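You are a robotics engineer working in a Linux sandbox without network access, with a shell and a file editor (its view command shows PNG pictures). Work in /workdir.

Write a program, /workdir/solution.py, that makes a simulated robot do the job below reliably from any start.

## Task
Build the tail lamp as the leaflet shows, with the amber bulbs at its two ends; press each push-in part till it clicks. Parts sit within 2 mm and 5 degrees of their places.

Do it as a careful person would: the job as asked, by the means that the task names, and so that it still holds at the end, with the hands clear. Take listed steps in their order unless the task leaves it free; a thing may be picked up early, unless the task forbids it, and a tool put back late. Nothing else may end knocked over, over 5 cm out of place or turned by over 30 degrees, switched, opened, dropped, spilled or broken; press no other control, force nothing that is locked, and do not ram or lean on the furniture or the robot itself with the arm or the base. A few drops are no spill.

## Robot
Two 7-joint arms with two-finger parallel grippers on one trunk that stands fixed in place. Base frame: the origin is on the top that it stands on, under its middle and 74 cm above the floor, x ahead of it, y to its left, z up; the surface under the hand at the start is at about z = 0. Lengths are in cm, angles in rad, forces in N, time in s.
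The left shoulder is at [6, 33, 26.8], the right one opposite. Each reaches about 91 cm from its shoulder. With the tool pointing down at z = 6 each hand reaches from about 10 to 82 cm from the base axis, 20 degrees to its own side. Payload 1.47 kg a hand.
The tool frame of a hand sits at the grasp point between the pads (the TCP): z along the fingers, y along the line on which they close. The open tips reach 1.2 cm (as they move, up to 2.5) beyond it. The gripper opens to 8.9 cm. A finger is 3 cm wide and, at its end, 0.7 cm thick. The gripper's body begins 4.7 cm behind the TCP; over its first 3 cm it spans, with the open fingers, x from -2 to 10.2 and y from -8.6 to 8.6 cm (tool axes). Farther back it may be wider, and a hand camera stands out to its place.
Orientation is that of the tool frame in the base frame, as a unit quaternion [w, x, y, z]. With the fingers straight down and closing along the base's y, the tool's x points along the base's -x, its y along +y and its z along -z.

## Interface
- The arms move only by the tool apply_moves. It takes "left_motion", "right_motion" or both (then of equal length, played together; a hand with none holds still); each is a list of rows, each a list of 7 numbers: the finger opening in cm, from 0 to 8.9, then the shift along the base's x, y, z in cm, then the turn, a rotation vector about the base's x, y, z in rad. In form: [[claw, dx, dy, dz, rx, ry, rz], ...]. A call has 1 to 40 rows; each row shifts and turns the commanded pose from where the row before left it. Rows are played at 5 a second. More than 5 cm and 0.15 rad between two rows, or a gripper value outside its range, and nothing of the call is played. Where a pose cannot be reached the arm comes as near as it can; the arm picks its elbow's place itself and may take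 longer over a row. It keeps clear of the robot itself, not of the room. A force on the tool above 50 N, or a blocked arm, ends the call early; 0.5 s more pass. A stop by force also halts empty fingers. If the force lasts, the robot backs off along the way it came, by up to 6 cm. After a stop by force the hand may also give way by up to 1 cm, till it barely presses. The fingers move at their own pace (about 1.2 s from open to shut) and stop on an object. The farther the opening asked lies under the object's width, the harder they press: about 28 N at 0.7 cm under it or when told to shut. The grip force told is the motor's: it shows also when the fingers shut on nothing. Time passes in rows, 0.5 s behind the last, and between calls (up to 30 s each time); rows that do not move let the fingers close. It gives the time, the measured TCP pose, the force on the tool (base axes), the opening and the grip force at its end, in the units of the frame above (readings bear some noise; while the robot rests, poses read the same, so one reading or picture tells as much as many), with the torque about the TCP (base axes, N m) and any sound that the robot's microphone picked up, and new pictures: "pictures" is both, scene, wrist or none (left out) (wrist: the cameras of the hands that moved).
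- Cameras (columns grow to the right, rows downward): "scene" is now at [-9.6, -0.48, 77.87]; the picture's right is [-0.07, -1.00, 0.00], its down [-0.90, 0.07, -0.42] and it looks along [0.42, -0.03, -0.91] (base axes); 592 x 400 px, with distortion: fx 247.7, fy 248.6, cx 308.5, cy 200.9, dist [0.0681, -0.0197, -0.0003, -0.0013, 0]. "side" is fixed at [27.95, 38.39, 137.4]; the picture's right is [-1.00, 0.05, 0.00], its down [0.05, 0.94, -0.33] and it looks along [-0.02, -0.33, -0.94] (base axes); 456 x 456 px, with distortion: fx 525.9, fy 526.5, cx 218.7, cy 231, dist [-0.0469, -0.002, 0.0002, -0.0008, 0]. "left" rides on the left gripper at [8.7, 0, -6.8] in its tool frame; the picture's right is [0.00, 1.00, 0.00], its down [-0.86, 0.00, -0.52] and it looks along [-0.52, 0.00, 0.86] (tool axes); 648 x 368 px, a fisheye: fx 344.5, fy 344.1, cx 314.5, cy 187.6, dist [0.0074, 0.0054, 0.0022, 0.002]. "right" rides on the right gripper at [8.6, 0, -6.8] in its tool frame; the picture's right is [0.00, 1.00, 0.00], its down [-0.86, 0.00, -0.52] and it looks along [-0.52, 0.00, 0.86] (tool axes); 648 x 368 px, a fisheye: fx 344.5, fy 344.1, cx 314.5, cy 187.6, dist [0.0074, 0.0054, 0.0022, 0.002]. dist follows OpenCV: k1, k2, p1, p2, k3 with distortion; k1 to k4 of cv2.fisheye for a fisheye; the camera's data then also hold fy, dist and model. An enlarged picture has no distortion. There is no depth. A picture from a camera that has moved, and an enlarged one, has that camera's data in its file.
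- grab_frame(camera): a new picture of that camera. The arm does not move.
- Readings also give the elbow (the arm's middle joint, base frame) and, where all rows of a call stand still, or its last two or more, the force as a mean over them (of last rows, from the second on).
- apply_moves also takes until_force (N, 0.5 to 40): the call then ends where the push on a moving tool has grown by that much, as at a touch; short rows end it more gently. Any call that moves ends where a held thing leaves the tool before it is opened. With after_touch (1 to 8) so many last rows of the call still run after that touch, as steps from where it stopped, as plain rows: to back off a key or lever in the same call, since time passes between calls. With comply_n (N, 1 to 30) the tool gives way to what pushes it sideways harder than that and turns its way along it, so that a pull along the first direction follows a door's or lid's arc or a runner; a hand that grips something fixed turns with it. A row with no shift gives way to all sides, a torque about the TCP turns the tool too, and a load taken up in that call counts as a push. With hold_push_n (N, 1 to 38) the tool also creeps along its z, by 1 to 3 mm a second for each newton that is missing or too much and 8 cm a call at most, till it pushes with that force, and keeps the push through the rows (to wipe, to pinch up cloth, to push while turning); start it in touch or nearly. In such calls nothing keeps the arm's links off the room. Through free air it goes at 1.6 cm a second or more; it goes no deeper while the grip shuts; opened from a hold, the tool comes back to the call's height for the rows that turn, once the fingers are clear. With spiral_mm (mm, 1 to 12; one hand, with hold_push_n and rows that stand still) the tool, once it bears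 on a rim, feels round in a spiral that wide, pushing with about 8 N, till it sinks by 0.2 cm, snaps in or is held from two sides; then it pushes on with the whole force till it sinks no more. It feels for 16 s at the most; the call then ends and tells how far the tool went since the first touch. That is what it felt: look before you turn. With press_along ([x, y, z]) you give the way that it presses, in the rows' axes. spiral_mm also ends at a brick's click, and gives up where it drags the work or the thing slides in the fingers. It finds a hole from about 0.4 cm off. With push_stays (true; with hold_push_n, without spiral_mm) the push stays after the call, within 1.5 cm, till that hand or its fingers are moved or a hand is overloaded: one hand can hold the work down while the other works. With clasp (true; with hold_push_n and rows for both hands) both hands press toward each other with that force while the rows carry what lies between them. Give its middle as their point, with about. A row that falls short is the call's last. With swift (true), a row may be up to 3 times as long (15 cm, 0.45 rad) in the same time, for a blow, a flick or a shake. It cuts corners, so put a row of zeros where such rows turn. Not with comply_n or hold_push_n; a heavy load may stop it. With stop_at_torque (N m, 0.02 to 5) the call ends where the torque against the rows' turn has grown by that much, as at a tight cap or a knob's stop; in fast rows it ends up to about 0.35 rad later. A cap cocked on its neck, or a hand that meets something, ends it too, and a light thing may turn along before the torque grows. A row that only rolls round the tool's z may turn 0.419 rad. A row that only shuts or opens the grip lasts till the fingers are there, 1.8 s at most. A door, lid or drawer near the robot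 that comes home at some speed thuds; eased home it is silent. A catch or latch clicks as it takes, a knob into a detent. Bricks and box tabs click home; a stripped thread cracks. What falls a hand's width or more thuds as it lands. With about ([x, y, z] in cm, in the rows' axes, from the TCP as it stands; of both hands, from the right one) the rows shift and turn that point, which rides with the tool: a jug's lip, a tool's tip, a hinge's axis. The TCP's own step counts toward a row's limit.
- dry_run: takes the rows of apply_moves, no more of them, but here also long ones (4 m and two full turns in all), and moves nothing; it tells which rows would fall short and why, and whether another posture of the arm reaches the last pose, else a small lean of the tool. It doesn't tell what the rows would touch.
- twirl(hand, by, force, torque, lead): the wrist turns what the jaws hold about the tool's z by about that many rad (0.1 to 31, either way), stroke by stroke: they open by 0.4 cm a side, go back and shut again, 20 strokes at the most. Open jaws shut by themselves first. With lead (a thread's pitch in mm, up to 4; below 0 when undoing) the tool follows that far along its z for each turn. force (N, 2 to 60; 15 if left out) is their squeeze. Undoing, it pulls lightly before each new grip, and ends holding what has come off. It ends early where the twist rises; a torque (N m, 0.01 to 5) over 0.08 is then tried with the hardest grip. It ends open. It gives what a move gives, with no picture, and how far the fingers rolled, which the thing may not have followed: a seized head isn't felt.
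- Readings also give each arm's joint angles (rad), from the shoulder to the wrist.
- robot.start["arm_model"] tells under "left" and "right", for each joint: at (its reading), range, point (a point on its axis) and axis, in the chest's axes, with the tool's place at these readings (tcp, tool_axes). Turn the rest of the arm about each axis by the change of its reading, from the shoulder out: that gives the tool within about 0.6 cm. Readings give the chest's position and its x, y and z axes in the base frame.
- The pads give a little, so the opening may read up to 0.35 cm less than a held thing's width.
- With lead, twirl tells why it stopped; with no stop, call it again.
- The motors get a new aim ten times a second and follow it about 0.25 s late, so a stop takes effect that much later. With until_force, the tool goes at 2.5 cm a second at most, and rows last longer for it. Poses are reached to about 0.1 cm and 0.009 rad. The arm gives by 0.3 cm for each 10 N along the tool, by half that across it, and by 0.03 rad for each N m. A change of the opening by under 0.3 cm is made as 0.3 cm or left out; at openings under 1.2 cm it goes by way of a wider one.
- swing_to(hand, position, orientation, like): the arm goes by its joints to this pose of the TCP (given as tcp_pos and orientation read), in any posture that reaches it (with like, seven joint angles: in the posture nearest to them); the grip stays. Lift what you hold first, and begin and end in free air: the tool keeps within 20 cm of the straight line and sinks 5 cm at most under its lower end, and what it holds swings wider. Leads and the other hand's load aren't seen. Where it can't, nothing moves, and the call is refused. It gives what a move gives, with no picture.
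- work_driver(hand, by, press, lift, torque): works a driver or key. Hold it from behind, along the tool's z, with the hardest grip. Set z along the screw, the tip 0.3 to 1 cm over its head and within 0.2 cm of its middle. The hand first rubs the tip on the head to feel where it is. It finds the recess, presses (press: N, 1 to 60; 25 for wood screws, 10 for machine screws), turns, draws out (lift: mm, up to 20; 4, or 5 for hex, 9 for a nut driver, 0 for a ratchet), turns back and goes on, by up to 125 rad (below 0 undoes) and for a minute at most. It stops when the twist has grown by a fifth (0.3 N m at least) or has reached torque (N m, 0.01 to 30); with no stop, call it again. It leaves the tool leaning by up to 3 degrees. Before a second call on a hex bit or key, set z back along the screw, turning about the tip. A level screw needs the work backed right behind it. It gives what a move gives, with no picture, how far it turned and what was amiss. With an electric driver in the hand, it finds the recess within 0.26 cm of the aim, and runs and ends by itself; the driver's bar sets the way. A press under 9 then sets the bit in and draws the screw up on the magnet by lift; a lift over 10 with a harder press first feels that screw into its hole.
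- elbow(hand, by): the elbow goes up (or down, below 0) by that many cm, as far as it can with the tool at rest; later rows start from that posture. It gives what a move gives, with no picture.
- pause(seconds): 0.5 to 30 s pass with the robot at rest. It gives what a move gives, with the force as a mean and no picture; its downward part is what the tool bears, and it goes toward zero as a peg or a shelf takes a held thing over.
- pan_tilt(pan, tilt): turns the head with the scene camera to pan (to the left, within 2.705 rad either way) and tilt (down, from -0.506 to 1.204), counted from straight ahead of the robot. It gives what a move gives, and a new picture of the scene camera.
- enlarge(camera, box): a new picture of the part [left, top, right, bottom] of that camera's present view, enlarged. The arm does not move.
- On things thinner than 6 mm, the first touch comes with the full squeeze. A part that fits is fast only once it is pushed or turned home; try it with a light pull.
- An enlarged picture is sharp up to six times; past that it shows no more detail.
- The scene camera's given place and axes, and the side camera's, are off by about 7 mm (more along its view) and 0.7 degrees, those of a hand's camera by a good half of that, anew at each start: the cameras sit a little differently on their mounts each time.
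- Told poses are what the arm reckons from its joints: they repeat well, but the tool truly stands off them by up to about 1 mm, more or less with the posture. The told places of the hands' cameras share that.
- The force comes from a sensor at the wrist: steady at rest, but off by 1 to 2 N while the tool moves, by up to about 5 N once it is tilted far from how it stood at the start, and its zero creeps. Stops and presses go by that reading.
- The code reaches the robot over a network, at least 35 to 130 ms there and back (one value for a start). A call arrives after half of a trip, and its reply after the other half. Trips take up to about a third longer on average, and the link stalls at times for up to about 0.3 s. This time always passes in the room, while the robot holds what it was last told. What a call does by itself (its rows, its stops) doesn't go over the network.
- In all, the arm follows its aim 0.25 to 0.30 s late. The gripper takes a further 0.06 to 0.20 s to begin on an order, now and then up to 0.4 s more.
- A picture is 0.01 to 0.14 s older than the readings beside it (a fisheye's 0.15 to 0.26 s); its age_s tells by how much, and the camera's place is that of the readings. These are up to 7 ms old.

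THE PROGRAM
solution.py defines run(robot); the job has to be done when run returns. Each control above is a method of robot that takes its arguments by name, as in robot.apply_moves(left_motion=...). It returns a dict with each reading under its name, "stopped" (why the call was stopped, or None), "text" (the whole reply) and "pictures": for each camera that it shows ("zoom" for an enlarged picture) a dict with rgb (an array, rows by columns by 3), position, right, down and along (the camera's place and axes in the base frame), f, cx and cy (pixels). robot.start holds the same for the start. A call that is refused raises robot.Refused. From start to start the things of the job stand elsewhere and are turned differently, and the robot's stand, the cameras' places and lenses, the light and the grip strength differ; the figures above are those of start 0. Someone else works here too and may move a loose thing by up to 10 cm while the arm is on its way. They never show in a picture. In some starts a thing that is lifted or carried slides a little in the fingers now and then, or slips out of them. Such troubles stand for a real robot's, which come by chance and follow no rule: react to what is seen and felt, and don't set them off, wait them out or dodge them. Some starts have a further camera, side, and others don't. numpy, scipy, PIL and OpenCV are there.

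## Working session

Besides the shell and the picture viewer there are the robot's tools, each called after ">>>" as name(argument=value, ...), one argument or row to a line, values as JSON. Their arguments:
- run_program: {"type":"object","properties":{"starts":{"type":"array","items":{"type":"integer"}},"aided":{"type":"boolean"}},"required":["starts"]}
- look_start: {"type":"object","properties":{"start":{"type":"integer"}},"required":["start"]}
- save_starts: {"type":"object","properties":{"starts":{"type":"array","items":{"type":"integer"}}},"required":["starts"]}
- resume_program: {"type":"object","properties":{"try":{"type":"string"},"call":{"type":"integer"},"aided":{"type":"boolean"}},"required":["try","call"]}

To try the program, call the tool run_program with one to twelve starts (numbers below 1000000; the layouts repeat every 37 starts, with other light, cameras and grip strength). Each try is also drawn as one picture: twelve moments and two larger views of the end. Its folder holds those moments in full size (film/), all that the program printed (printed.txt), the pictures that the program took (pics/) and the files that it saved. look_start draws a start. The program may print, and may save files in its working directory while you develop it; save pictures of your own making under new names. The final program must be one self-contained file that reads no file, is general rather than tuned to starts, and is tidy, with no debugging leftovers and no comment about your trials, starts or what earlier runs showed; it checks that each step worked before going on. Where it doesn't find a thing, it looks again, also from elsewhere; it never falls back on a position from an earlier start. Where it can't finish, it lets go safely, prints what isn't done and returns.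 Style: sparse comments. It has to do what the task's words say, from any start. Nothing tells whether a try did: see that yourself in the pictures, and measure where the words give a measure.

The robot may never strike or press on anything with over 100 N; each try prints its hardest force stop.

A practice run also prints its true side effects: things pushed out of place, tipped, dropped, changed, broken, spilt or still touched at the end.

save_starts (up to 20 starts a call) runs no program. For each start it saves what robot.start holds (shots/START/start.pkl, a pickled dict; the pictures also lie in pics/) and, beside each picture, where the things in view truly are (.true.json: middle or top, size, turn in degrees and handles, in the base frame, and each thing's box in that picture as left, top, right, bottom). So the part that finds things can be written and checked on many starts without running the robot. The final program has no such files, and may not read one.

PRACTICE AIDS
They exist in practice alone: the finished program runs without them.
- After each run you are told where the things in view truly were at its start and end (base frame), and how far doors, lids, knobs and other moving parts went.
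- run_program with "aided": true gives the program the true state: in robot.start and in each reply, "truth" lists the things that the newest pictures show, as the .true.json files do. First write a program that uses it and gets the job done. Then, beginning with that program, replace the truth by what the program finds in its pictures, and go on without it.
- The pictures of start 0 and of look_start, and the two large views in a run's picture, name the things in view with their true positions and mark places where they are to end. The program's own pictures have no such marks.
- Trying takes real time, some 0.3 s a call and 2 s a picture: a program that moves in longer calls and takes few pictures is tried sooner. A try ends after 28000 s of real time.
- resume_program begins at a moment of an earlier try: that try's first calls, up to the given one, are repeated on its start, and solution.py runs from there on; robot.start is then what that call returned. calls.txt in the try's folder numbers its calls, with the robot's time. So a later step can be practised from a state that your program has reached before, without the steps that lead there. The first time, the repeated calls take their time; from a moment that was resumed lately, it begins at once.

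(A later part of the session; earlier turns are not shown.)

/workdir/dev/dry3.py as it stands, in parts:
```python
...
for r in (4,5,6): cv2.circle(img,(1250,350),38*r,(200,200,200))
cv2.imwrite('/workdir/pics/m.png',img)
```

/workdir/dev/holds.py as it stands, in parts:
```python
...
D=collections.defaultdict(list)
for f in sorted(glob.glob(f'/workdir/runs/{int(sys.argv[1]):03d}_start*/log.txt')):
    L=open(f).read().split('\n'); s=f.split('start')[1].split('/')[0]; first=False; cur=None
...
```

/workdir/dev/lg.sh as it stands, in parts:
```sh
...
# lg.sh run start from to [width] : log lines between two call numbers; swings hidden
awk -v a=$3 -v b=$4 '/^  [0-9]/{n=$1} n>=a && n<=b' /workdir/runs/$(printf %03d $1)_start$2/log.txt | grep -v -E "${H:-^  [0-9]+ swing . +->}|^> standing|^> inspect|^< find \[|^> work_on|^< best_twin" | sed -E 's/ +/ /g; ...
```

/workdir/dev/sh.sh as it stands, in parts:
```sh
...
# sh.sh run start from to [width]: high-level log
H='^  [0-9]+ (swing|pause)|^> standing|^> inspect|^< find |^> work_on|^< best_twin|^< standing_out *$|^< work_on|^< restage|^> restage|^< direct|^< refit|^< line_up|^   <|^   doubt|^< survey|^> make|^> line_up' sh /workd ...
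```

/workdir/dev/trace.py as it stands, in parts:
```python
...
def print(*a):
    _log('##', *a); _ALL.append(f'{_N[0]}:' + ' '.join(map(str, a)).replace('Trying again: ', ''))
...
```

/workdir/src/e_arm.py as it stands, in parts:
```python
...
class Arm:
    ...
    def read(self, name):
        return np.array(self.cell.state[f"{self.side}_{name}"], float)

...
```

>>> run_program(
  starts=[25,26,30,57,58,60,31,32,33,34,35,36],
)

```text
start 25: the program ran to its end; ended at 1446 s after 780 calls; force stops 0; side effects: none; picture: runs/037_start25/film.png
truly, at the start (base frame, cm): tail lamp housing middle [27.9, -4.0, 1.9], turned 26.0 degrees; reflector cup middle [43.7, 36.7, 1.8], turned -158.0 degrees; reflector cup middle [31.2, 15.3, 1.8], turned 8.0 degrees; reflector cup middle [35.8, 33.2, 1.8], turned -90.0 degrees; reflector cup middle [35.8, 26.2, 1.8], turned -90.0 degrees; steel collar middle [40.4, 16.6, 2.0], turned 41.0 degrees; steel collar middle [19.1, 21.9, 2.0], turned 6.0 degrees; amber bulb middle [28.8, 23.7, 3.0], turned -90.0 degrees; clear bulb middle [28.8, 33.7, 3.0], turned -90.0 degrees; clear bulb middle [32.6, 30.0, 1.9], turned 116.0 degrees; amber bulb middle [32.7, 20.7, 2.8], turned 76.0 degrees; small plate bulb middle [46.1, 16.3, 2.1], turned 70.0 degrees; red lens middle [42.2, -32.4, 3.2], turned -86.0 degrees; indicator lens middle [28.8, -28.7, 3.2], turned -84.0 degrees; indicator lens middle [31.1, -37.8, 3.2], turned -25.0 degrees; small plate lens middle [46.7, -45.8, 2.5], turned -71.0 degrees
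truly, at the end (base frame, cm): tail lamp housing middle [27.9, -4.0, 1.9], turned 26.0 degrees; reflector cup middle [25.4, -5.2, 3.7], turned 132.0 degrees; reflector cup middle [19.6, -8.2, 3.7], turned -152.0 degrees; reflector cup middle [36.2, 0.2, 3.7], turned -133.0 degrees; reflector cup middle [30.3, -2.7, 3.7], turned -16.0 degrees; steel collar middle [15.1, -10.4, 2.7], turned -105.0 degrees; steel collar middle [40.7, 2.4, 2.7], turned 78.0 degrees; amber bulb middle [19.6, -8.1, 4.8], turned -153.0 degrees; clear bulb middle [25.4, -5.2, 4.8], turned 27.0 degrees; clear bulb middle [30.4, -2.7, 4.8], turned -153.0 degrees; amber bulb middle [36.2, 0.2, 4.8], turned 25.0 degrees; small plate bulb middle [30.3, -8.7, 4.1], turned 30.0 degrees; red lens middle [27.9, -4.0, 5.1], turned -153.0 degrees; indicator lens middle [36.2, 0.2, 5.1], turned 26.0 degrees; indicator lens middle [19.6, -8.1, 5.1], turned 26.0 degrees; small plate lens middle [30.3, -8.7, 4.4], turned -154.0 degrees
728 calls 142 pics 1338s cpu 98s 218MB | 463:fingers missed round reflector. 728:The tail lamp is built.

start 26: the program ran to its end; ended at 1998 s after 1072 calls; force stops 0; side effects: none; picture: runs/037_start26/film.png
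truly, at the start (base frame, cm): tail lamp housing middle [26.7, 9.0, 1.9], turned -29.0 degrees; reflector cup middle [42.8, 48.2, 1.8], turned -90.0 degrees; reflector cup middle [47.6, 39.2, 1.5], turned -159.0 degrees; reflector cup middle [35.8, 48.2, 1.8], turned -90.0 degrees; reflector cup middle [27.7, 29.0, 1.4], turned -6.0 degrees; steel collar middle [47.4, 32.7, 1.1], turned 143.0 degrees; steel collar middle [39.7, 29.1, 0.6], turned 136.0 degrees; amber bulb middle [28.8, 38.7, 3.0], turned -90.0 degrees; clear bulb middle [27.1, 51.0, 2.8], turned -47.0 degrees; clear bulb middle [26.8, 43.0, 2.8], turned 67.0 degrees; amber bulb middle [32.6, 22.1, 1.0], turned -177.0 degrees; small plate bulb middle [37.2, 33.4, 2.1], turned 19.0 degrees; red lens middle [42.4, -18.0, 3.2], turned -83.0 degrees; indicator lens middle [41.7, -30.7, 3.2], turned 121.0 degrees; indicator lens middle [30.3, -28.8, 3.2], turned -108.0 degrees; small plate lens middle [20.8, -24.5, 2.5], turned 92.0 degrees
truly, at the end (base frame, cm): tail lamp housing middle [26.7, 9.0, 1.9], turned -29.0 degrees; reflector cup middle [18.6, 13.5, 3.7], turned -80.0 degrees; reflector cup middle [29.0, 7.7, 3.7], turned -163.0 degrees; reflector cup middle [24.3, 10.3, 3.7], turned -83.0 degrees; reflector cup middle [34.8, 4.4, 3.7], turned -97.0 degrees; steel collar middle [39.2, 2.0, 2.7], turned 86.0 degrees; steel collar middle [14.1, 16.0, 2.7], turned -129.0 degrees; amber bulb middle [18.6, 13.5, 4.8], turned 152.0 degrees; clear bulb middle [29.1, 7.7, 4.8], turned 150.0 degrees; clear bulb middle [24.3, 10.3, 4.8], turned -29.0 degrees; amber bulb middle [34.8, 4.5, 4.8], turned 151.0 degrees; small plate bulb middle [24.1, 4.4, 4.1], turned -27.0 degrees; red lens middle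 [26.7, 9.0, 5.1], turned 151.0 degrees; indicator lens middle [18.6, 13.5, 5.1], turned 151.0 degrees; indicator lens middle [34.8, 4.5, 5.1], turned -30.0 degrees; small plate lens middle [24.1, 4.4, 4.4], turned -29.0 degrees
985 calls 176 pics 1944s cpu 231s 207MB | 681:grommet does not find its seat. 748:there is no free way for arm. 769:fingers missed steel collar. 814:there is no free way for arm. 815:there is no good view of a place. 815:there is no good view of a place. 815:there is no good view of a place. 815:there is no good view of a place. 815:there is no good view of a place. 815:there is no good view of a place. 815:there is no good view of a place. 831:there is no good view of a place. 897:there is no free way for arm. 906:there is no free way for arm. 985:The tail lamp is built.

start 30: the program ran to its end; ended at 1489 s after 761 calls; force stops 0; side effects: none; picture: runs/037_start30/film.png
truly, at the start (base frame, cm): tail lamp housing middle [35.2, 11.4, 1.9], turned -87.0 degrees; reflector cup middle [23.0, 36.7, 1.4], turned 105.0 degrees; reflector cup middle [48.1, 40.5, 1.8], turned -92.0 degrees; reflector cup middle [39.5, 45.6, 1.8], turned 73.0 degrees; reflector cup middle [51.4, 29.6, 1.5], turned -43.0 degrees; steel collar middle [44.1, 35.9, 2.0], turned 38.0 degrees; steel collar middle [37.4, 31.1, 2.0], turned 29.0 degrees; amber bulb middle [34.0, 38.6, 3.0], turned -92.0 degrees; clear bulb middle [32.2, 49.4, 2.8], turned -141.0 degrees; clear bulb middle [34.2, 43.6, 3.0], turned -92.0 degrees; amber bulb middle [33.8, 33.6, 3.0], turned -92.0 degrees; small plate bulb middle [39.5, 36.5, 2.1], turned 36.0 degrees; red lens middle [52.5, -17.4, 3.2], turned 12.0 degrees; indicator lens middle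 [40.0, -16.1, 3.2], turned -87.0 degrees; indicator lens middle [40.7, -27.3, 3.2], turned 96.0 degrees; small plate lens middle [51.9, -30.6, 2.5], turned -49.0 degrees
truly, at the end (base frame, cm): tail lamp housing middle [35.2, 11.4, 1.9], turned -87.0 degrees; reflector cup middle [35.0, 14.1, 3.7], turned 82.0 degrees; reflector cup middle [35.8, 2.1, 3.7], turned 64.0 degrees; reflector cup middle [34.7, 20.6, 3.7], turned -3.0 degrees; reflector cup middle [35.4, 8.6, 3.7], turned 132.0 degrees; steel collar middle [36.1, -2.9, 2.7], turned -75.0 degrees; steel collar middle [34.4, 25.7, 2.7], turned -29.0 degrees; amber bulb middle [35.8, 2.1, 4.8], turned -87.0 degrees; clear bulb middle [35.4, 8.6, 4.8], turned -87.0 degrees; clear bulb middle [35.1, 14.1, 4.8], turned 94.0 degrees; amber bulb middle [34.7, 20.7, 4.8], turned 92.0 degrees; small plate bulb middle [29.9, 11.1, 4.1], turned -88.0 degrees; red lens middle [35.2, 11.4, 5.1], turned -86.0 degrees; indicator lens middle [34.7, 20.7, 5.1], turned -87.0 degrees; indicator lens middle [35.8, 2.1, 5.1], turned -87.0 degrees; small plate lens middle [29.9, 11.1, 4.4], turned 93.0 degrees
713 calls 147 pics 1368s cpu 102s 236MB | 372:fingers missed indicator lens. 713:The tail lamp is built.

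start 57: the program ran to its end; ended at 1465 s after 786 calls; force stops 0; side effects: none; picture: runs/037_start57/film.png
truly, at the start (base frame, cm): tail lamp housing middle [29.0, -3.9, 1.9], turned -41.0 degrees; reflector cup middle [42.8, 33.2, 1.8], turned -90.0 degrees; reflector cup middle [48.0, 21.9, 1.4], turned 30.0 degrees; reflector cup middle [35.8, 33.2, 1.8], turned -90.0 degrees; reflector cup middle [35.8, 26.2, 1.8], turned -90.0 degrees; steel collar middle [29.6, 15.4, 2.0], turned -43.0 degrees; steel collar middle [41.3, 27.6, 2.0], turned 119.0 degrees; amber bulb middle [19.0, 22.5, 2.8], turned 90.0 degrees; clear bulb middle [30.1, 36.5, 2.8], turned -11.0 degrees; clear bulb middle [28.8, 28.7, 3.0], turned -90.0 degrees; amber bulb middle [24.8, 15.5, 2.8], turned -5.0 degrees; small plate bulb middle [35.0, 20.9, 2.1], turned 164.0 degrees; red lens middle [42.3, -32.3, 3.2], turned -90.0 degrees; indicator lens middle [41.9, -44.9, 3.2], turned 178.0 degrees; indicator lens middle [30.4, -30.4, 3.2], turned 102.0 degrees; small plate lens middle [32.9, -48.1, 2.2], turned -88.0 degrees
truly, at the end (base frame, cm): tail lamp housing middle [29.0, -3.9, 1.9], turned -41.0 degrees; reflector cup middle [31.1, -5.7, 3.7], turned -160.0 degrees; reflector cup middle [22.0, 2.2, 3.7], turned 76.0 degrees; reflector cup middle [36.0, -10.0, 3.7], turned 15.0 degrees; reflector cup middle [26.9, -2.1, 3.7], turned 34.0 degrees; steel collar middle [39.7, -13.4, 2.7], turned 10.0 degrees; steel collar middle [18.2, 5.5, 2.7], turned 128.0 degrees; amber bulb middle [36.0, -10.0, 4.8], turned 140.0 degrees; clear bulb middle [31.0, -5.7, 4.8], turned 138.0 degrees; clear bulb middle [26.9, -2.1, 4.8], turned -41.0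 degrees; amber bulb middle [22.0, 2.2, 4.8], turned -40.0 degrees; small plate bulb middle [25.5, -7.9, 4.1], turned 140.0 degrees; red lens middle [29.0, -3.9, 5.1], turned 139.0 degrees; indicator lens middle [22.0, 2.2, 5.1], turned -41.0 degrees; indicator lens middle [36.0, -10.0, 5.1], turned -41.0 degrees; small plate lens middle [25.5, -7.9, 4.4], turned 139.0 degrees
734 calls 146 pics 1368s cpu 106s 223MB | 285:fingers missed clear bulb. 598:grommet cannot be fitted as it is held. 734:The tail lamp is built.

start 58: the program ran to its end; ended at 1364 s after 732 calls; force stops 0; side effects: none; picture: runs/037_start58/film.png
truly, at the start (base frame, cm): tail lamp housing middle [29.9, 0.3, 1.9], turned 134.0 degrees; reflector cup middle [49.5, 41.1, 1.8], turned -16.0 degrees; reflector cup middle [52.6, 29.8, 1.5], turned -48.0 degrees; reflector cup middle [40.8, 38.2, 1.8], turned -90.0 degrees; reflector cup middle [40.8, 31.2, 1.8], turned -90.0 degrees; steel collar middle [23.9, 26.2, 2.0], turned 176.0 degrees; steel collar middle [43.3, 20.8, 2.0], turned -162.0 degrees; amber bulb middle [32.1, 27.2, 2.8], turned -27.0 degrees; clear bulb middle [31.7, 39.9, 2.8], turned 14.0 degrees; clear bulb middle [36.6, 30.7, 1.9], turned 49.0 degrees; amber bulb middle [31.6, 21.8, 2.8], turned 57.0 degrees; small plate bulb middle [50.5, 21.9, 2.1], turned 4.0 degrees; red lens middle [47.9, -26.1, 3.2], turned -86.0 degrees; indicator lens middle [40.0, -40.2, 3.2], turned -170.0 degrees; indicator lens middle [31.2, -31.1, 3.2], turned -90.0 degrees; small plate lens middle [38.2, -28.3, 2.5], turned -107.0 degrees
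truly, at the end (base frame, cm): tail lamp housing middle [29.9, 0.3, 1.9], turned 134.0 degrees; reflector cup middle [36.4, -6.4, 3.7], turned -35.0 degrees; reflector cup middle [31.8, -1.7, 3.7], turned -151.0 degrees; reflector cup middle [23.5, 7.0, 3.7], turned 14.0 degrees; reflector cup middle [28.0, 2.3, 3.7], turned -98.0 degrees; steel collar middle [20.0, 10.6, 2.7], turned 161.0 degrees; steel collar middle [39.8, -10.1, 2.7], turned 157.0 degrees; amber bulb middle [36.3, -6.4, 4.8], turned -47.0 degrees; clear bulb middle [31.8, -1.7, 4.8], turned -47.0 degrees; clear bulb middle [28.0, 2.3, 4.8], turned 134.0 degrees; amber bulb middle [23.5, 7.0, 4.8], turned -46.0 degrees; small plate bulb middle [33.7, 4.0, 4.1], turned 134.0 degrees; red lens middle [29.9, 0.3, 5.1], turned -47.0 degrees; indicator lens middle [36.3, -6.4, 5.1], turned -46.0 degrees; indicator lens middle [23.5, 7.0, 5.1], turned 134.0 degrees; small plate lens middle [33.7, 4.0, 4.4], turned -46.0 degrees
683 calls 133 pics 1262s cpu 97s 203MB | 683:The tail lamp is built.

start 60: the program ran to its end; ended at 2231 s after 1025 calls; force stops 0; side effects: none; picture: runs/037_start60/film.png
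truly, at the start (base frame, cm): tail lamp housing middle [24.6, 1.7, 1.9], turned -169.0 degrees; reflector cup middle [37.8, 43.2, 1.8], turned -90.0 degrees; reflector cup middle [41.5, 31.9, 1.8], turned 161.0 degrees; reflector cup middle [30.8, 43.2, 1.8], turned -90.0 degrees; reflector cup middle [30.8, 36.2, 1.8], turned -90.0 degrees; steel collar middle [36.4, 28.1, 2.0], turned -2.0 degrees; steel collar middle [35.2, 24.6, 1.1], turned 74.0 degrees; amber bulb middle [22.0, 33.4, 2.8], turned 125.0 degrees; clear bulb middle [23.8, 43.7, 3.0], turned -90.0 degrees; clear bulb middle [27.3, 38.6, 1.9], turned 93.0 degrees; amber bulb middle [21.5, 25.8, 2.8], turned -42.0 degrees; small plate bulb middle [28.1, 26.2, 2.1], turned -25.0 degrees; red lens middle [39.4, -21.2, 3.2], turned -90.0 degrees; indicator lens middle [29.5, -22.0, 3.2], turned -57.0 degrees; indicator lens middle [34.5, -36.6, 3.0], turned -121.0 degrees; small plate lens middle [17.0, -38.7, 1.3], turned -18.0 degrees
truly, at the end (base frame, cm): tail lamp housing middle [24.6, 1.7, 1.9], turned -169.0 degrees; reflector cup middle [33.7, 3.4, 3.7], turned 9.0 degrees; reflector cup middle [27.4, 2.2, 3.7], turned -25.0 degrees; reflector cup middle [22.0, 1.2, 3.7], turned -51.0 degrees; reflector cup middle [15.5, 0.0, 3.7], turned 177.0 degrees; steel collar middle [38.7, 4.4, 2.7], turned 17.0 degrees; steel collar middle [10.6, -1.0, 2.7], turned -134.0 degrees; amber bulb middle [33.8, 3.4, 4.8], turned 12.0 degrees; clear bulb middle [27.3, 2.2, 4.8], turned -169.0 degrees; clear bulb middle [21.9, 1.2, 4.8], turned -169.0 degrees; amber bulb middle [15.5, 0.0, 4.8], turned 11.0 degrees; small plate bulb middle [23.6, 6.9, 4.1], turned -168.0 degrees; red lens middle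 [24.6, 1.7, 5.1], turned 10.0 degrees; indicator lens middle [15.5, 0.0, 5.1], turned 10.0 degrees; indicator lens middle [33.8, 3.4, 5.1], turned 11.0 degrees; small plate lens middle [23.6, 6.9, 4.4], turned 11.0 degrees
963 calls 182 pics 2544s cpu 675s 237MB | 511:small lens does not lie as it was seen. 963:The tail lamp is built.

start 31: the program ran to its end; ended at 1540 s after 802 calls; force stops 1, the hardest at 50 N; side effects: none; picture: runs/037_start31/film.png
truly, at the start (base frame, cm): tail lamp housing middle [32.7, -5.6, 1.9], turned -9.0 degrees; reflector cup middle [37.8, 25.0, 1.8], turned -75.0 degrees; reflector cup middle [44.9, 28.1, 1.8], turned -90.0 degrees; reflector cup middle [34.9, 37.6, 1.8], turned 135.0 degrees; reflector cup middle [45.7, 19.7, 1.8], turned 158.0 degrees; steel collar middle [26.3, 17.6, 2.0], turned 109.0 degrees; steel collar middle [28.4, 22.5, 2.0], turned -3.0 degrees; amber bulb middle [30.8, 25.7, 3.0], turned -90.0 degrees; clear bulb middle [28.4, 35.5, 2.8], turned -83.0 degrees; clear bulb middle [30.9, 30.7, 3.0], turned -90.0 degrees; amber bulb middle [21.5, 23.1, 2.8], turned 154.0 degrees; small plate bulb middle [37.3, 17.7, 2.1], turned -10.0 degrees; red lens middle [46.9, -36.1, 2.9], turned -89.0 degrees; indicator lens middle [31.4, -26.0, 3.2], turned 71.0 degrees; indicator lens middle [28.7, -42.5, 3.2], turned -112.0 degrees; small plate lens middle [44.2, -46.8, 2.2], turned 113.0 degrees
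truly, at the end (base frame, cm): tail lamp housing middle [32.7, -5.7, 1.9], turned -9.0 degrees; reflector cup middle [23.5, -4.2, 3.7], turned -145.0 degrees; reflector cup middle [41.9, -7.1, 3.7], turned 131.0 degrees; reflector cup middle [35.4, -6.1, 3.7], turned -45.0 degrees; reflector cup middle [29.9, -5.2, 3.7], turned 171.0 degrees; steel collar middle [46.8, -8.0, 2.7], turned 135.0 degrees; steel collar middle [18.6, -3.4, 2.7], turned -161.0 degrees; amber bulb middle [23.5, -4.2, 4.8], turned 170.0 degrees; clear bulb middle [35.4, -6.1, 4.8], turned 170.0 degrees; clear bulb middle [30.0, -5.2, 4.8], turned 171.0 degrees; amber bulb middle [41.9, -7.1, 4.8], turned 170.0 degrees; small plate bulb middle [31.9, -10.9, 4.1], turned 171.0 degrees; red lens middle [32.7, -5.7, 5.1], turned -9.0 degrees; indicator lens middle [23.5, -4.2, 5.1], turned -9.0 degrees; indicator lens middle [41.9, -7.1, 5.1], turned 171.0 degrees; small plate lens middle [31.9, -10.9, 4.4], turned -9.0 degrees
750 calls 148 pics 1439s cpu 133s 206MB | 750:The tail lamp is built.

start 32: the program ran to its end; ended at 1389 s after 745 calls; force stops 0; side effects: none; picture: runs/037_start32/film.png
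truly, at the start (base frame, cm): tail lamp housing middle [41.5, 9.2, 1.9], turned -104.0 degrees; reflector cup middle [50.5, 42.5, 1.8], turned -177.0 degrees; reflector cup middle [48.9, 35.3, 1.8], turned -55.0 degrees; reflector cup middle [40.8, 48.2, 1.8], turned -90.0 degrees; reflector cup middle [25.5, 29.3, 1.5], turned 14.0 degrees; steel collar middle [46.3, 29.2, 1.1], turned 111.0 degrees; steel collar middle [51.3, 51.4, 2.0], turned 174.0 degrees; amber bulb middle [33.8, 38.7, 3.0], turned -90.0 degrees; clear bulb middle [33.8, 48.7, 3.0], turned -90.0 degrees; clear bulb middle [33.8, 43.7, 3.0], turned -90.0 degrees; amber bulb middle [33.8, 33.7, 3.0], turned -90.0 degrees; small plate bulb middle [40.7, 31.6, 2.1], turned 154.0 degrees; red lens middle [50.9, -19.2, 3.2], turned 5.0 degrees; indicator lens middle [30.4, -13.4, 3.2], turned 162.0 degrees; indicator lens middle [39.6, -31.1, 3.2], turned -159.0 degrees; small plate lens middle [53.2, -28.8, 2.2], turned -39.0 degrees
truly, at the end (base frame, cm): tail lamp housing middle [41.5, 9.2, 1.9], turned -104.0 degrees; reflector cup middle [40.8, 6.5, 3.7], turned 98.0 degrees; reflector cup middle [43.8, 18.3, 3.7], turned 14.0 degrees; reflector cup middle [42.2, 11.8, 3.7], turned 86.0 degrees; reflector cup middle [39.2, 0.2, 3.7], turned -180.0 degrees; steel collar middle [37.9, -4.7, 2.7], turned -71.0 degrees; steel collar middle [45.1, 23.0, 2.7], turned -80.0 degrees; amber bulb middle [39.2, 0.2, 4.8], turned 73.0 degrees; clear bulb middle [40.8, 6.5, 4.8], turned -104.0 degrees; clear bulb middle [42.2, 11.9, 4.8], turned -103.0 degrees; amber bulb middle [43.8, 18.2, 4.8], turned -105.0 degrees; small plate bulb middle [36.4, 10.5, 4.1], turned 78.0 degrees; red lens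 middle [41.5, 9.2, 5.1], turned -104.0 degrees; indicator lens middle [43.8, 18.2, 5.1], turned 75.0 degrees; indicator lens middle [39.2, 0.2, 5.1], turned 76.0 degrees; small plate lens middle [36.4, 10.5, 4.4], turned -104.0 degrees
696 calls 137 pics 1251s cpu 93s 204MB | 696:The tail lamp is built.

start 33: the program ran to its end; ended at 1504 s after 791 calls; force stops 0; side effects: none; picture: runs/037_start33/film.png
truly, at the start (base frame, cm): tail lamp housing middle [34.9, 4.4, 1.9], turned -166.0 degrees; reflector cup middle [47.8, 38.2, 1.8], turned -90.0 degrees; reflector cup middle [47.8, 31.2, 1.8], turned -90.0 degrees; reflector cup middle [40.8, 38.2, 1.8], turned -90.0 degrees; reflector cup middle [40.8, 31.2, 1.8], turned -90.0 degrees; steel collar middle [27.2, 25.9, 2.0], turned 76.0 degrees; steel collar middle [47.2, 23.3, 2.0], turned -82.0 degrees; amber bulb middle [33.8, 28.7, 3.0], turned -90.0 degrees; clear bulb middle [33.8, 38.7, 3.0], turned -90.0 degrees; clear bulb middle [33.8, 33.7, 3.0], turned -90.0 degrees; amber bulb middle [25.5, 17.1, 1.0], turned 14.0 degrees; small plate bulb middle [42.2, 19.2, 1.2], turned -85.0 degrees; red lens middle [50.5, -30.6, 3.2], turned 0.0 degrees; indicator lens middle [48.3, -22.3, 3.2], turned 173.0 degrees; indicator lens middle [37.1, -31.8, 3.2], turned -140.0 degrees; small plate lens middle [50.5, -39.3, 2.5], turned -171.0 degrees
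truly, at the end (base frame, cm): tail lamp housing middle [34.9, 4.4, 1.9], turned -166.0 degrees; reflector cup middle [44.0, 6.6, 3.7], turned 155.0 degrees; reflector cup middle [37.6, 5.0, 3.7], turned 29.0 degrees; reflector cup middle [25.9, 2.1, 3.7], turned 51.0 degrees; reflector cup middle [32.3, 3.7, 3.7], turned 26.0 degrees; steel collar middle [21.0, 1.0, 2.7], turned -169.0 degrees; steel collar middle [48.8, 7.8, 2.7], turned -66.0 degrees; amber bulb middle [43.9, 6.6, 4.8], turned 13.0 degrees; clear bulb middle [32.3, 3.7, 4.8], turned -165.0 degrees; clear bulb middle [37.6, 5.0, 4.8], turned 14.0 degrees; amber bulb middle [25.9, 2.1, 4.8], turned 14.0 degrees; small plate bulb middle [33.6, 9.5, 4.1], turned 16.0 degrees; red lens middle [34.9, 4.4, 5.1], turned -166.0 degrees; indicator lens middle [43.9, 6.6, 5.1], turned -166.0 degrees; indicator lens middle [25.9, 2.1, 5.1], turned 14.0 degrees; small plate lens middle [33.6, 9.5, 4.4], turned 14.0 degrees
731 calls 136 pics 1411s cpu 101s 204MB | 731:The tail lamp is built.

start 34: the program ran to its end; ended at 1337 s after 732 calls; force stops 0; side effects: none; picture: runs/037_start34/film.png
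truly, at the start (base frame, cm): tail lamp housing middle [30.5, 2.3, 1.9], turned -166.0 degrees; reflector cup middle [42.8, 43.2, 1.8], turned -90.0 degrees; reflector cup middle [42.8, 36.2, 1.8], turned -90.0 degrees; reflector cup middle [35.8, 43.2, 1.8], turned -90.0 degrees; reflector cup middle [45.2, 28.8, 1.8], turned -102.0 degrees; steel collar middle [19.9, 33.3, 2.0], turned -72.0 degrees; steel collar middle [34.7, 24.1, 0.6], turned 171.0 degrees; amber bulb middle [24.4, 32.6, 2.8], turned -50.0 degrees; clear bulb middle [26.3, 45.8, 2.8], turned -100.0 degrees; clear bulb middle [28.8, 38.7, 3.0], turned -90.0 degrees; amber bulb middle [28.8, 28.7, 3.0], turned -90.0 degrees; small plate bulb middle [38.5, 31.0, 2.1], turned -114.0 degrees; red lens middle [41.7, -24.3, 3.2], turned -93.0 degrees; indicator lens middle [31.5, -20.9, 3.2], turned 94.0 degrees; indicator lens middle [32.8, -30.0, 3.2], turned -93.0 degrees; small plate lens middle [24.7, -30.7, 2.5], turned -2.0 degrees
truly, at the end (base frame, cm): tail lamp housing middle [30.5, 2.3, 1.9], turned -166.0 degrees; reflector cup middle [33.2, 3.0, 3.7], turned 70.0 degrees; reflector cup middle [27.9, 1.6, 3.7], turned -152.0 degrees; reflector cup middle [21.5, 0.0, 3.7], turned 142.0 degrees; reflector cup middle [39.5, 4.5, 3.7], turned 121.0 degrees; steel collar middle [44.5, 5.7, 2.7], turned -65.0 degrees; steel collar middle [16.6, -1.1, 2.7], turned -65.0 degrees; amber bulb middle [39.6, 4.5, 4.8], turned -165.0 degrees; clear bulb middle [27.9, 1.6, 4.8], turned -167.0 degrees; clear bulb middle [33.2, 3.0, 4.8], turned 14.0 degrees; amber bulb middle [21.5, 0.1, 4.8], turned -166.0 degrees; small plate bulb middle [29.3, 7.4, 4.1], turned -166.0 degrees; red lens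 middle [30.5, 2.3, 5.1], turned -166.0 degrees; indicator lens middle [39.6, 4.5, 5.1], turned 14.0 degrees; indicator lens middle [21.5, 0.1, 5.1], turned 14.0 degrees; small plate lens middle [29.3, 7.4, 4.4], turned 14.0 degrees
684 calls 134 pics 1253s cpu 88s 205MB | 684:The tail lamp is built.

start 35: the program ran to its end; ended at 1698 s after 844 calls; force stops 0; side effects: none; picture: runs/037_start35/film.png
truly, at the start (base frame, cm): tail lamp housing middle [33.2, 1.0, 1.9], turned -150.0 degrees; reflector cup middle [49.3, 41.0, 1.8], turned 110.0 degrees; reflector cup middle [51.3, 27.2, 1.8], turned -63.0 degrees; reflector cup middle [40.8, 38.2, 1.8], turned -90.0 degrees; reflector cup middle [40.8, 31.2, 1.8], turned -90.0 degrees; steel collar middle [52.4, 19.6, 1.1], turned 63.0 degrees; steel collar middle [45.0, 21.5, 2.0], turned 23.0 degrees; amber bulb middle [33.8, 28.7, 3.0], turned -90.0 degrees; clear bulb middle [30.9, 44.4, 1.0], turned 0.0 degrees; clear bulb middle [30.9, 34.3, 2.8], turned 100.0 degrees; amber bulb middle [24.6, 22.5, 2.8], turned 5.0 degrees; small plate bulb middle [42.9, 26.5, 2.1], turned -85.0 degrees; red lens middle [48.0, -25.2, 3.2], turned -92.0 degrees; indicator lens middle [29.6, -24.3, 3.2], turned 152.0 degrees; indicator lens middle [38.8, -40.2, 3.2], turned 77.0 degrees; small plate lens middle [50.5, -38.3, 2.5], turned -35.0 degrees
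truly, at the end (base frame, cm): tail lamp housing middle [33.2, 1.0, 1.9], turned -150.0 degrees; reflector cup middle [41.3, 5.7, 3.7], turned 18.0 degrees; reflector cup middle [35.5, 2.4, 3.7], turned 14.0 degrees; reflector cup middle [25.2, -3.7, 3.7], turned 69.0 degrees; reflector cup middle [30.9, -0.3, 3.7], turned 7.0 degrees; steel collar middle [20.8, -6.2, 2.7], turned -13.0 degrees; steel collar middle [45.6, 8.3, 2.7], turned 129.0 degrees; amber bulb middle [41.2, 5.7, 4.8], turned 31.0 degrees; clear bulb middle [30.8, -0.3, 4.8], turned 31.0 degrees; clear bulb middle [35.6, 2.4, 4.8], turned 30.0 degrees; amber bulb middle [25.2, -3.7, 4.8], turned -151.0 degrees; small plate bulb middle [30.5, 5.6, 4.1], turned -148.0 degrees; red lens middle [33.2, 1.0, 5.1], turned 30.0 degrees; indicator lens middle [25.2, -3.7, 5.1], turned -150.0 degrees; indicator lens middle [41.2, 5.7, 5.1], turned 30.0 degrees; small plate lens middle [30.5, 5.6, 4.4], turned 31.0 degrees
788 calls 151 pics 1540s cpu 168s 234MB | 694:relay slipped out. 788:The tail lamp is built.

start 36: the program ran to its end; ended at 1431 s after 768 calls; force stops 0; side effects: none; picture: runs/037_start36/film.png
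truly, at the start (base frame, cm): tail lamp housing middle [35.2, -5.1, 1.9], turned -86.0 degrees; reflector cup middle [47.6, 33.6, 1.5], turned -140.0 degrees; reflector cup middle [42.8, 26.2, 1.8], turned -90.0 degrees; reflector cup middle [34.5, 38.1, 1.5], turned 140.0 degrees; reflector cup middle [46.7, 19.2, 1.8], turned 88.0 degrees; steel collar middle [23.6, 20.2, 2.0], turned -49.0 degrees; steel collar middle [24.4, 13.9, 0.6], turned -22.0 degrees; amber bulb middle [30.8, 22.8, 2.8], turned -6.0 degrees; clear bulb middle [27.0, 44.6, 1.0], turned -174.0 degrees; clear bulb middle [28.8, 28.7, 3.0], turned -90.0 degrees; amber bulb middle [30.2, 13.5, 1.0], turned -49.0 degrees; small plate bulb middle [41.2, 19.3, 2.1], turned 42.0 degrees; red lens middle [44.3, -30.3, 3.2], turned -80.0 degrees; indicator lens middle [36.5, -36.8, 3.2], turned -176.0 degrees; indicator lens middle [44.2, -47.3, 3.1], turned -29.0 degrees; small plate lens middle [23.1, -46.7, 2.5], turned -164.0 degrees
truly, at the end (base frame, cm): tail lamp housing middle [35.2, -5.1, 1.9], turned -86.0 degrees; reflector cup middle [35.0, -2.4, 3.7], turned -45.0 degrees; reflector cup middle [35.4, -7.8, 3.7], turned 109.0 degrees; reflector cup middle [35.9, -14.4, 3.7], turned -159.0 degrees; reflector cup middle [34.5, 4.1, 3.7], turned 99.0 degrees; steel collar middle [36.3, -19.4, 2.7], turned 149.0 degrees; steel collar middle [34.1, 9.1, 2.7], turned -83.0 degrees; amber bulb middle [34.5, 4.2, 4.8], turned -86.0 degrees; clear bulb middle [35.4, -7.8, 4.8], turned -86.0 degrees; clear bulb middle [35.0, -2.4, 4.8], turned -87.0 degrees; amber bulb middle [35.9, -14.4, 4.8], turned -86.0 degrees; small plate bulb middle [29.9, -5.5, 4.1], turned 95.0 degrees; red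 lens middle [35.2, -5.1, 5.1], turned 94.0 degrees; indicator lens middle [35.9, -14.4, 5.1], turned 94.0 degrees; indicator lens middle [34.5, 4.2, 5.1], turned 94.0 degrees; small plate lens middle [29.9, -5.5, 4.4], turned 94.0 degrees
717 calls 138 pics 1319s cpu 94s 204MB | 717:The tail lamp is built.
```

```bash
cd /workdir && cp -r src /tmp/bak37 && ls runs/037_start25/film | head -20; python -c "
import cv2,glob
for f in sorted(glob.glob('runs/037_start25/film/*'))[-3:]+['runs/037_start25/film.png']: print(f,cv2.imread(f).shape)"; ls /tmp/*end*.py dev/*end* 2>/dev/null
```

```text
00_0s.png
01_41s.png
02_114s.png
03_169s.png
04_243s.png
05_338s.png
06_524s.png
07_718s.png
08_889s.png
09_1044s.png
10_1291s.png
11_1446s.png
runs/037_start25/film/09_1044s.png (400, 640, 3)
runs/037_start25/film/10_1291s.png (400, 640, 3)
runs/037_start25/film/11_1446s.png (400, 640, 3)
runs/037_start25/film.png (1000, 1280, 3)
```

View /workdir/runs/037_start26/film.png

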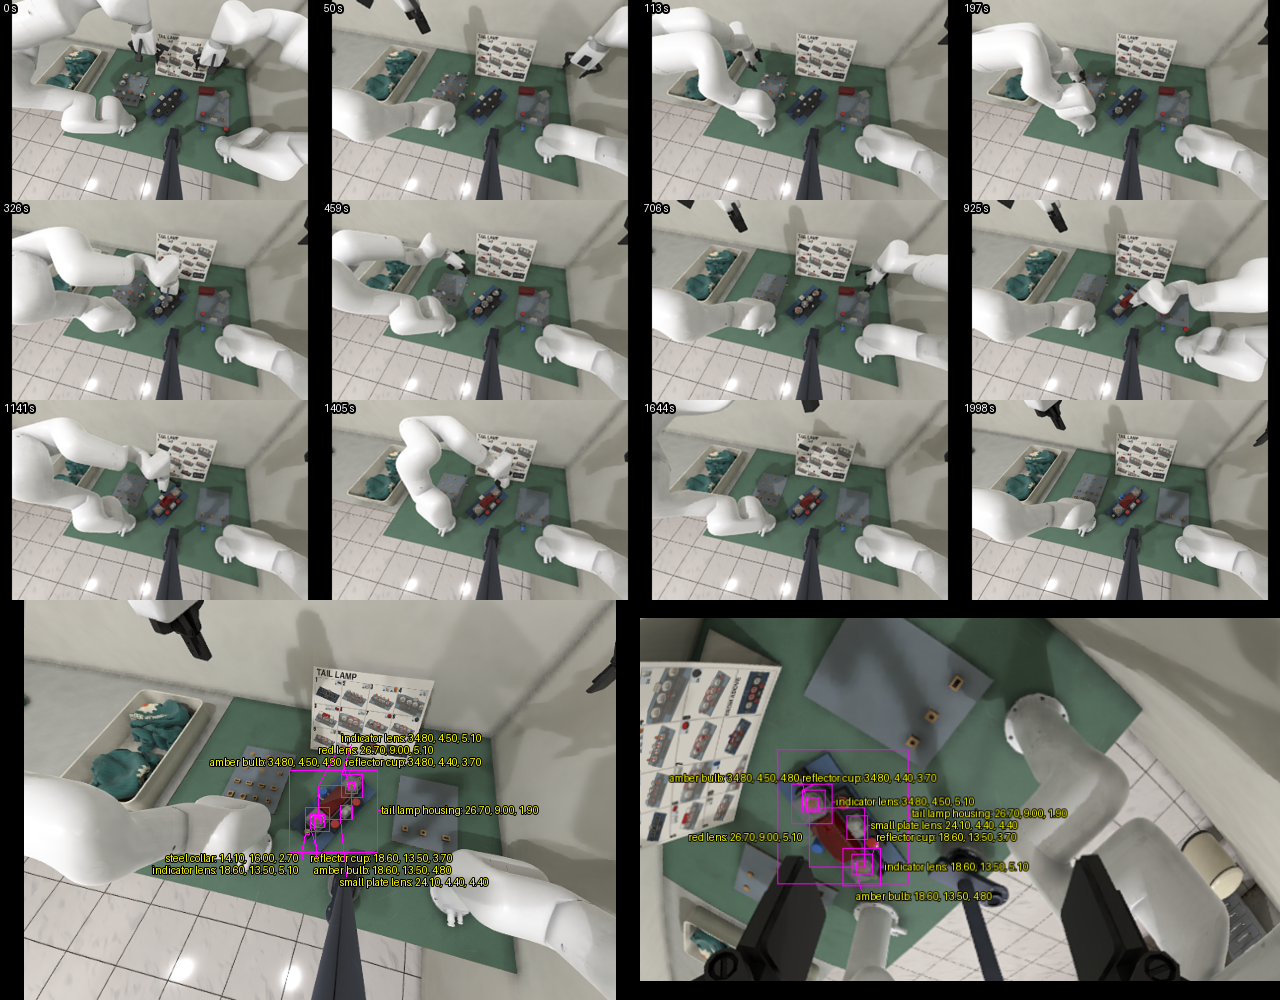

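```bash
cd /workdir && cat > dev/endcheck.py <<'EOF'
# endcheck.py run: how each part was confirmed, and a montage of the ends
import sys,glob,re,cv2,numpy as np,os
ims=[]
for d in sorted(glob.glob(f'/workdir/runs/{int(sys.argv[1]):03d}_start*'),key=lambda d:int(d.split('start')[1])):
    s=d.split('start')[1]
    if os.path.exists(d+'/log.txt'):
        t=open(d+'/log.txt').read(); out=[]; snd=''
        for blk in t.split('> work_on ')[1:]:
            snd+=''.join(x[0] for x in re.findall(r'HEARD.*?(snap|pop|click|thud|crack)',blk))
            if '< work_on  = True' in blk: out.append(blk.split(' {')[0].split()[-1][:2]+':'+(snd or '-')); snd=''
        print(s,' '.join(out[4:]))
    im=cv2.imread(sorted(glob.glob(d+'/film/*'))[-1])[110:300,190:460]
    im=cv2.resize((255*(im/255.)**.7).astype(np.uint8),None,fx=1.6,fy=1.6,interpolation=cv2.INTER_CUBIC); cv2.putText(im,s,(5,20),0,.7,(0,255,255),2); ims.append(im)
while len(ims)%3: ims.append(0*ims[0])
cv2.imwrite('/workdir/pics/m.png',np.vstack([np.hstack(ims[i:i+3]) for i in range(0,len(ims),3)]))
EOF
python dev/endcheck.py 37; grep -h STOP runs/037_start*/log.txt | grep -v -E "touch|it sank" | cut -c1-190
```

```text
25 bu:s bu:s bu:s bu:s bu:s le:s le:s le:s le:s re:s re:s gr:s gr:s co:- co:- re:s
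26 bu:s bu:s bu:s bu:s bu:s le:s le:s le:s le:s re:s re:s gr:s gr:s co:- co:- re:s
30 bu:s bu:s bu:s bu:s bu:s le:s le:s le:s le:s re:s re:s gr:s gr:s co:- co:- re:s
31 bu:s bu:s bu:s bu:s bu:s le:s le:s le:s le:s re:s re:s gr:s gr:s co:- co:- re:s
32 bu:s bu:s bu:s bu:s bu:s le:s le:s le:s le:s re:s re:s gr:s gr:s co:- co:- re:s
33 bu:s bu:s bu:s bu:s bu:s le:s le:s le:s le:s re:s re:s gr:s gr:s co:- co:- re:s
34 bu:s bu:s bu:s bu:s bu:s le:s le:s le:s le:s re:s re:s gr:s gr:s co:- co:- re:s
35 bu:s bu:s bu:s bu:s bu:s le:s le:s le:s le:s re:s re:s gr:s gr:s co:- co:- re:s
36 bu:s bu:s bu:s bu:s bu:s le:s le:s le:s le:s re:s re:s gr:s gr:s co:- co:- re:s
57 bu:s bu:s bu:s bu:s bu:s le:s le:s le:s le:s re:s re:s gr:s gr:s co:- co:- re:s
58 bu:s bu:s bu:s bu:s bu:s le:s le:s le:s le:s re:s re:s gr:s gr:s co:- co:- re:s
60 bu:s bu:s bu:s bu:s bu:s le:s le:s le:s le:s re:s re:s gr:s gr:s co:- co:- re:s
  408 apply r [0. 0. 0.] hold_push_n=30 -> [32.71 -5.69  6.3 ] t1 F[-1.2  0.5  1.6] w5.80 g27  STOP  the force on the tool passed its limit at 50 N (the readings are from 
  694 apply l [0.09 0.01 9.15]  -> [ 19.14 -31.79  11.23] t17 F[ 0.4  0.6 -0.1] w2.00 g0  STOP  the held thing left the tool 
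```

View /workdir/pics/m.png

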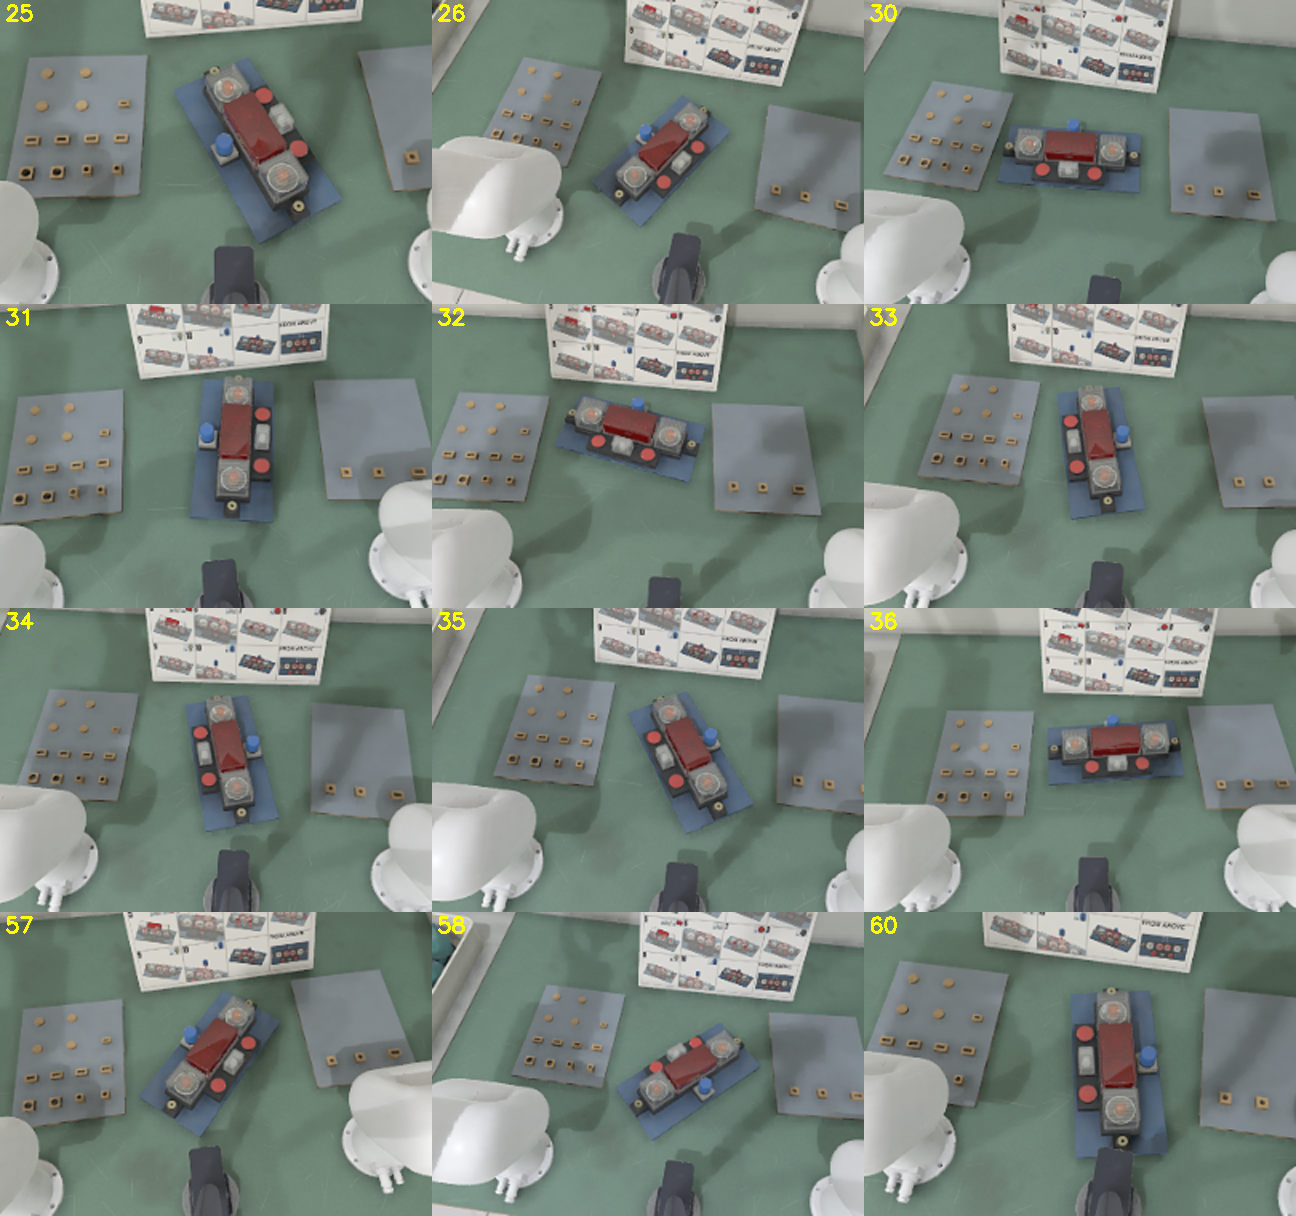

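```bash
cd /workdir && n=$(grep -n "^  748 " runs/037_start26/log.txt | head -1 | cut -d: -f1); sed -n "$((n-8)),$((n+10))p" runs/037_start26/log.txt | cut -c1-170; echo ...; n=$(grep -n "^  814 " runs/037_start26/log.txt | head -1 | cut -d: -f1); sed -n "$((n-14)),$((n+42))p" runs/037_start26/log.txt | cut -c1-150
```

```text
...
> line_up left {[-14.3   0.    1.6] t0 y0} 0
  802 swing l   -> [66.31 16.14 46.51] t49 F[ 0.  -0.9 -0.5] w1.56 g18   
  803 swing l   -> [49.26 10.   19.38] t22 F[ 0.3 -0.7 -0.5] w1.56 g18   
  804 swing l   -> [30.82 13.63 13.53] t41 F[ 0.7 -0.7 -0.4] w1.56 g18   
  805 swing l   -> [24.91 20.12 19.01] t59 F[ 0.5 -1.1 -0.3] w1.56 g18   
  806 swing l   -> [20.85 20.7  14.87] t58 F[ 0.  -1.1 -0.2] w1.56 g19   
  807 swing l   -> [12.01 15.42 11.73] t40 F[ 0.2 -1.  -0.2] w1.56 g19   
< find_held V152 = <steel collar [-0.46  0.03  2.97] t140 y21 s0.74> moved [0. 0. 0.] [0. 0. 0.] 0.0s
< refit_housing [V152] = [{[26.66  8.98 -0.02] t0 y-29} 0.79] moved [-0.01 -0.04 -0.01] -0.000 0.1s
< line_up  = [{[12.   15.31  4.65] t140 y-164} False]  0.5s
  810 apply l [-0.33 -0.14 -7.75] until_force=3.5 -> [12.03 15.28  6.16] t40 F[-0.2 -1.2  0. ] w1.56 g18  STOP  touch 
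  811 apply l [0. 0. 0.] hold_push_n=8 spiral_mm=3 -> [11.69 15.22  4.53] t42 F[ 0.9 -1.3  0.5] w1.56 g18  STOP  it sank and bears again, or is held f
  812 apply l [0. 0. 0.] hold_push_n=5 -> [11.7  15.21  4.52] t43 F[ 0.6 -0.6  3.8] w1.56 g18   
  813 apply l [0. 0. 0.]  -> [11.61 15.19  4.53] t42 F[ 0.1 -1.1 -0.2] w2.20 g0   
  814 apply l [0.   0.   7.29]  -> [11.6  15.19 11.65] t42 F[ 0.1 -1.  -0.2] w2.20 g0   
< insert  = False  0.5s
> press left <steel collar [14.18 15.96  2.71] t0 y-29 s1.00> {[-14.3   0.    1.6] t0 y0}
## Trying again: there is no free way for the arm.
> work_on steel collar {[-14.3   0.    1.6] t0 y0}
> inspect <steel collar [14.18 15.96  2.71] t0 y-29 s1.00>
  815 apply l [0. 0. 0.]  -> [11.6  15.19 11.63] t42 F[ 0.2 -1.  -0.1] w8.89 g0   
## Trying again: there is no good view of a place.
> work_on steel collar {[-14.3   0.    1.6] t0 y0}
> inspect <steel collar [14.18 15.96  2.71] t0 y-29 s1.00>
## Trying again: there is no good view of a place.
> work_on steel collar {[-14.3   0.    1.6] t0 y0}
> inspect <steel collar [14.18 15.96  2.71] t0 y-29 s1.00>
## Trying again: there is no good view of a place.
> work_on steel collar {[-14.3   0.    1.6] t0 y0}
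> inspect <steel collar [14.18 15.96  2.71] t0 y-29 s1.00>
## Trying again: there is no good view of a place.
> work_on steel collar {[-14.3   0.    1.6] t0 y0}
> inspect <steel collar [14.18 15.96  2.71] t0 y-29 s1.00>
## Trying again: there is no good view of a place.
> work_on steel collar {[-14.3   0.    1.6] t0 y0}
> inspect <steel collar [14.18 15.96  2.71] t0 y-29 s1.00>
## Trying again: there is no good view of a place.
> work_on steel collar {[-14.3   0.    1.6] t0 y0}
> inspect <steel collar [14.18 15.96  2.71] t0 y-29 s1.00>
## Trying again: there is no good view of a place.
> work_on steel collar {[-14.3   0.    1.6] t0 y0}
> inspect <steel collar [14.18 15.96  2.71] t0 y-29 s1.00>
  816 swing_to REFUSED swing_to was refused: it found no way there; nothing moved
  816 swing l   -> [11.6  15.19 11.63] t42 F[ 0.2 -1.  -0.1] w8.89 g0   
  817 swing l   -> [ 6.   18.31 11.95] t43 F[ 0.  -1.  -0.2] w8.89 g0   
  818 swing_to REFUSED swing_to was refused: it found no way there; nothing moved
  818 swing l   -> [ 6.   18.31 11.95] t43 F[ 0.  -1.  -0.2] w8.89 g0   
  819 apply l [-4.93  4.06  0.51]  -> [ 1.42 22.05 12.45] t45 F[ 0.  -1.  -0.2] w8.89 g0   
  820 swing l   -> [-19.23  23.37  12.71] t27 F[ 0.5 -1.1 -0.4] w8.89 g0   
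  821 swing l   -> [-37.12   9.94  23.18] t16 F[ 0.5 -0.5 -0.7] w8.89 g0   
  822 swing l   -> [-51.31  18.29  60.67] t58 F[ 1.3  0.1 -1.6] w8.89 g0   
  823 swing l   -> [-26.14  73.    90.95] t110 F[ 1.8  0.9 -1.9] w8.89 g0   
  824 swing l   -> [-17.07  43.43 102.01] t118 F[ 1.7  0.1 -1.9] w8.89 g0   
  825 swing l   -> [  3.33  20.82 101.69] t119 F[ 1.5 -0.2 -2.1] w8.89 g0   
  826 swing l   -> [27.57 12.08 92.34] t113 F[ 1.3 -0.4 -2.4] w8.89 g0   
  827 swing l   -> [14.77 -1.41 72.71] t80 F[ 1.1  0.  -1.7] w8.89 g0   
  828 swing l   -> [11.8  -5.23 40.66] t36 F[ 0.7 -0.3 -1.3] w8.89 g0   sed: invalid option -- '8'
Usage: sed [OPTION]... {script-only-if-no-other-script} [input-file]...

  -n, --quiet, --silent
                 suppress automatic printing of pattern space
      --debug
                 annotate program execution
  -e script, --expression=script
                 add the script to the commands to be executed
  -f script-file, --file=script-file
                 add the contents of script-file to the commands to be executed
  --follow-symlinks
                 follow symlinks when processing in place
  -i[SUFFIX], --in-place[=SUFFIX]
                 edit files in place (makes backup if SUFFIX supplied)
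  -l N, --line-length=N
                 specify the desired line-wrap length for the 'l' command
  --posix
                 disable all GNU extensions.
  -E, -r, --regexp-extended
                 use extended regular expressions in the script
                 (for portability use POSIX -E).
  -s, --separate
                 consider files as separate rather than as a single,
                 continuous long stream.
      --sandbox
                 operate in sandbox mode (disable e/r/w commands).
  -u, --unbuffered
                 load minimal amounts of data from the input files and flush
                 the output buffers more often
  -z, --null-data
                 separate lines by NUL characters
      --help     display this help and exit
      --version  output version information and exit

If no -e, --expression, -f, or --file option is given, then the first
non-option argument is taken as the sed script to interpret.  All
remaining arguments are names of input files; if no input files are
specified, then the standard input is read.

GNU sed home page: <https://www.gnu.org/software/sed/>.
General help using GNU software: <https://www.gnu.org/gethelp/>.
```

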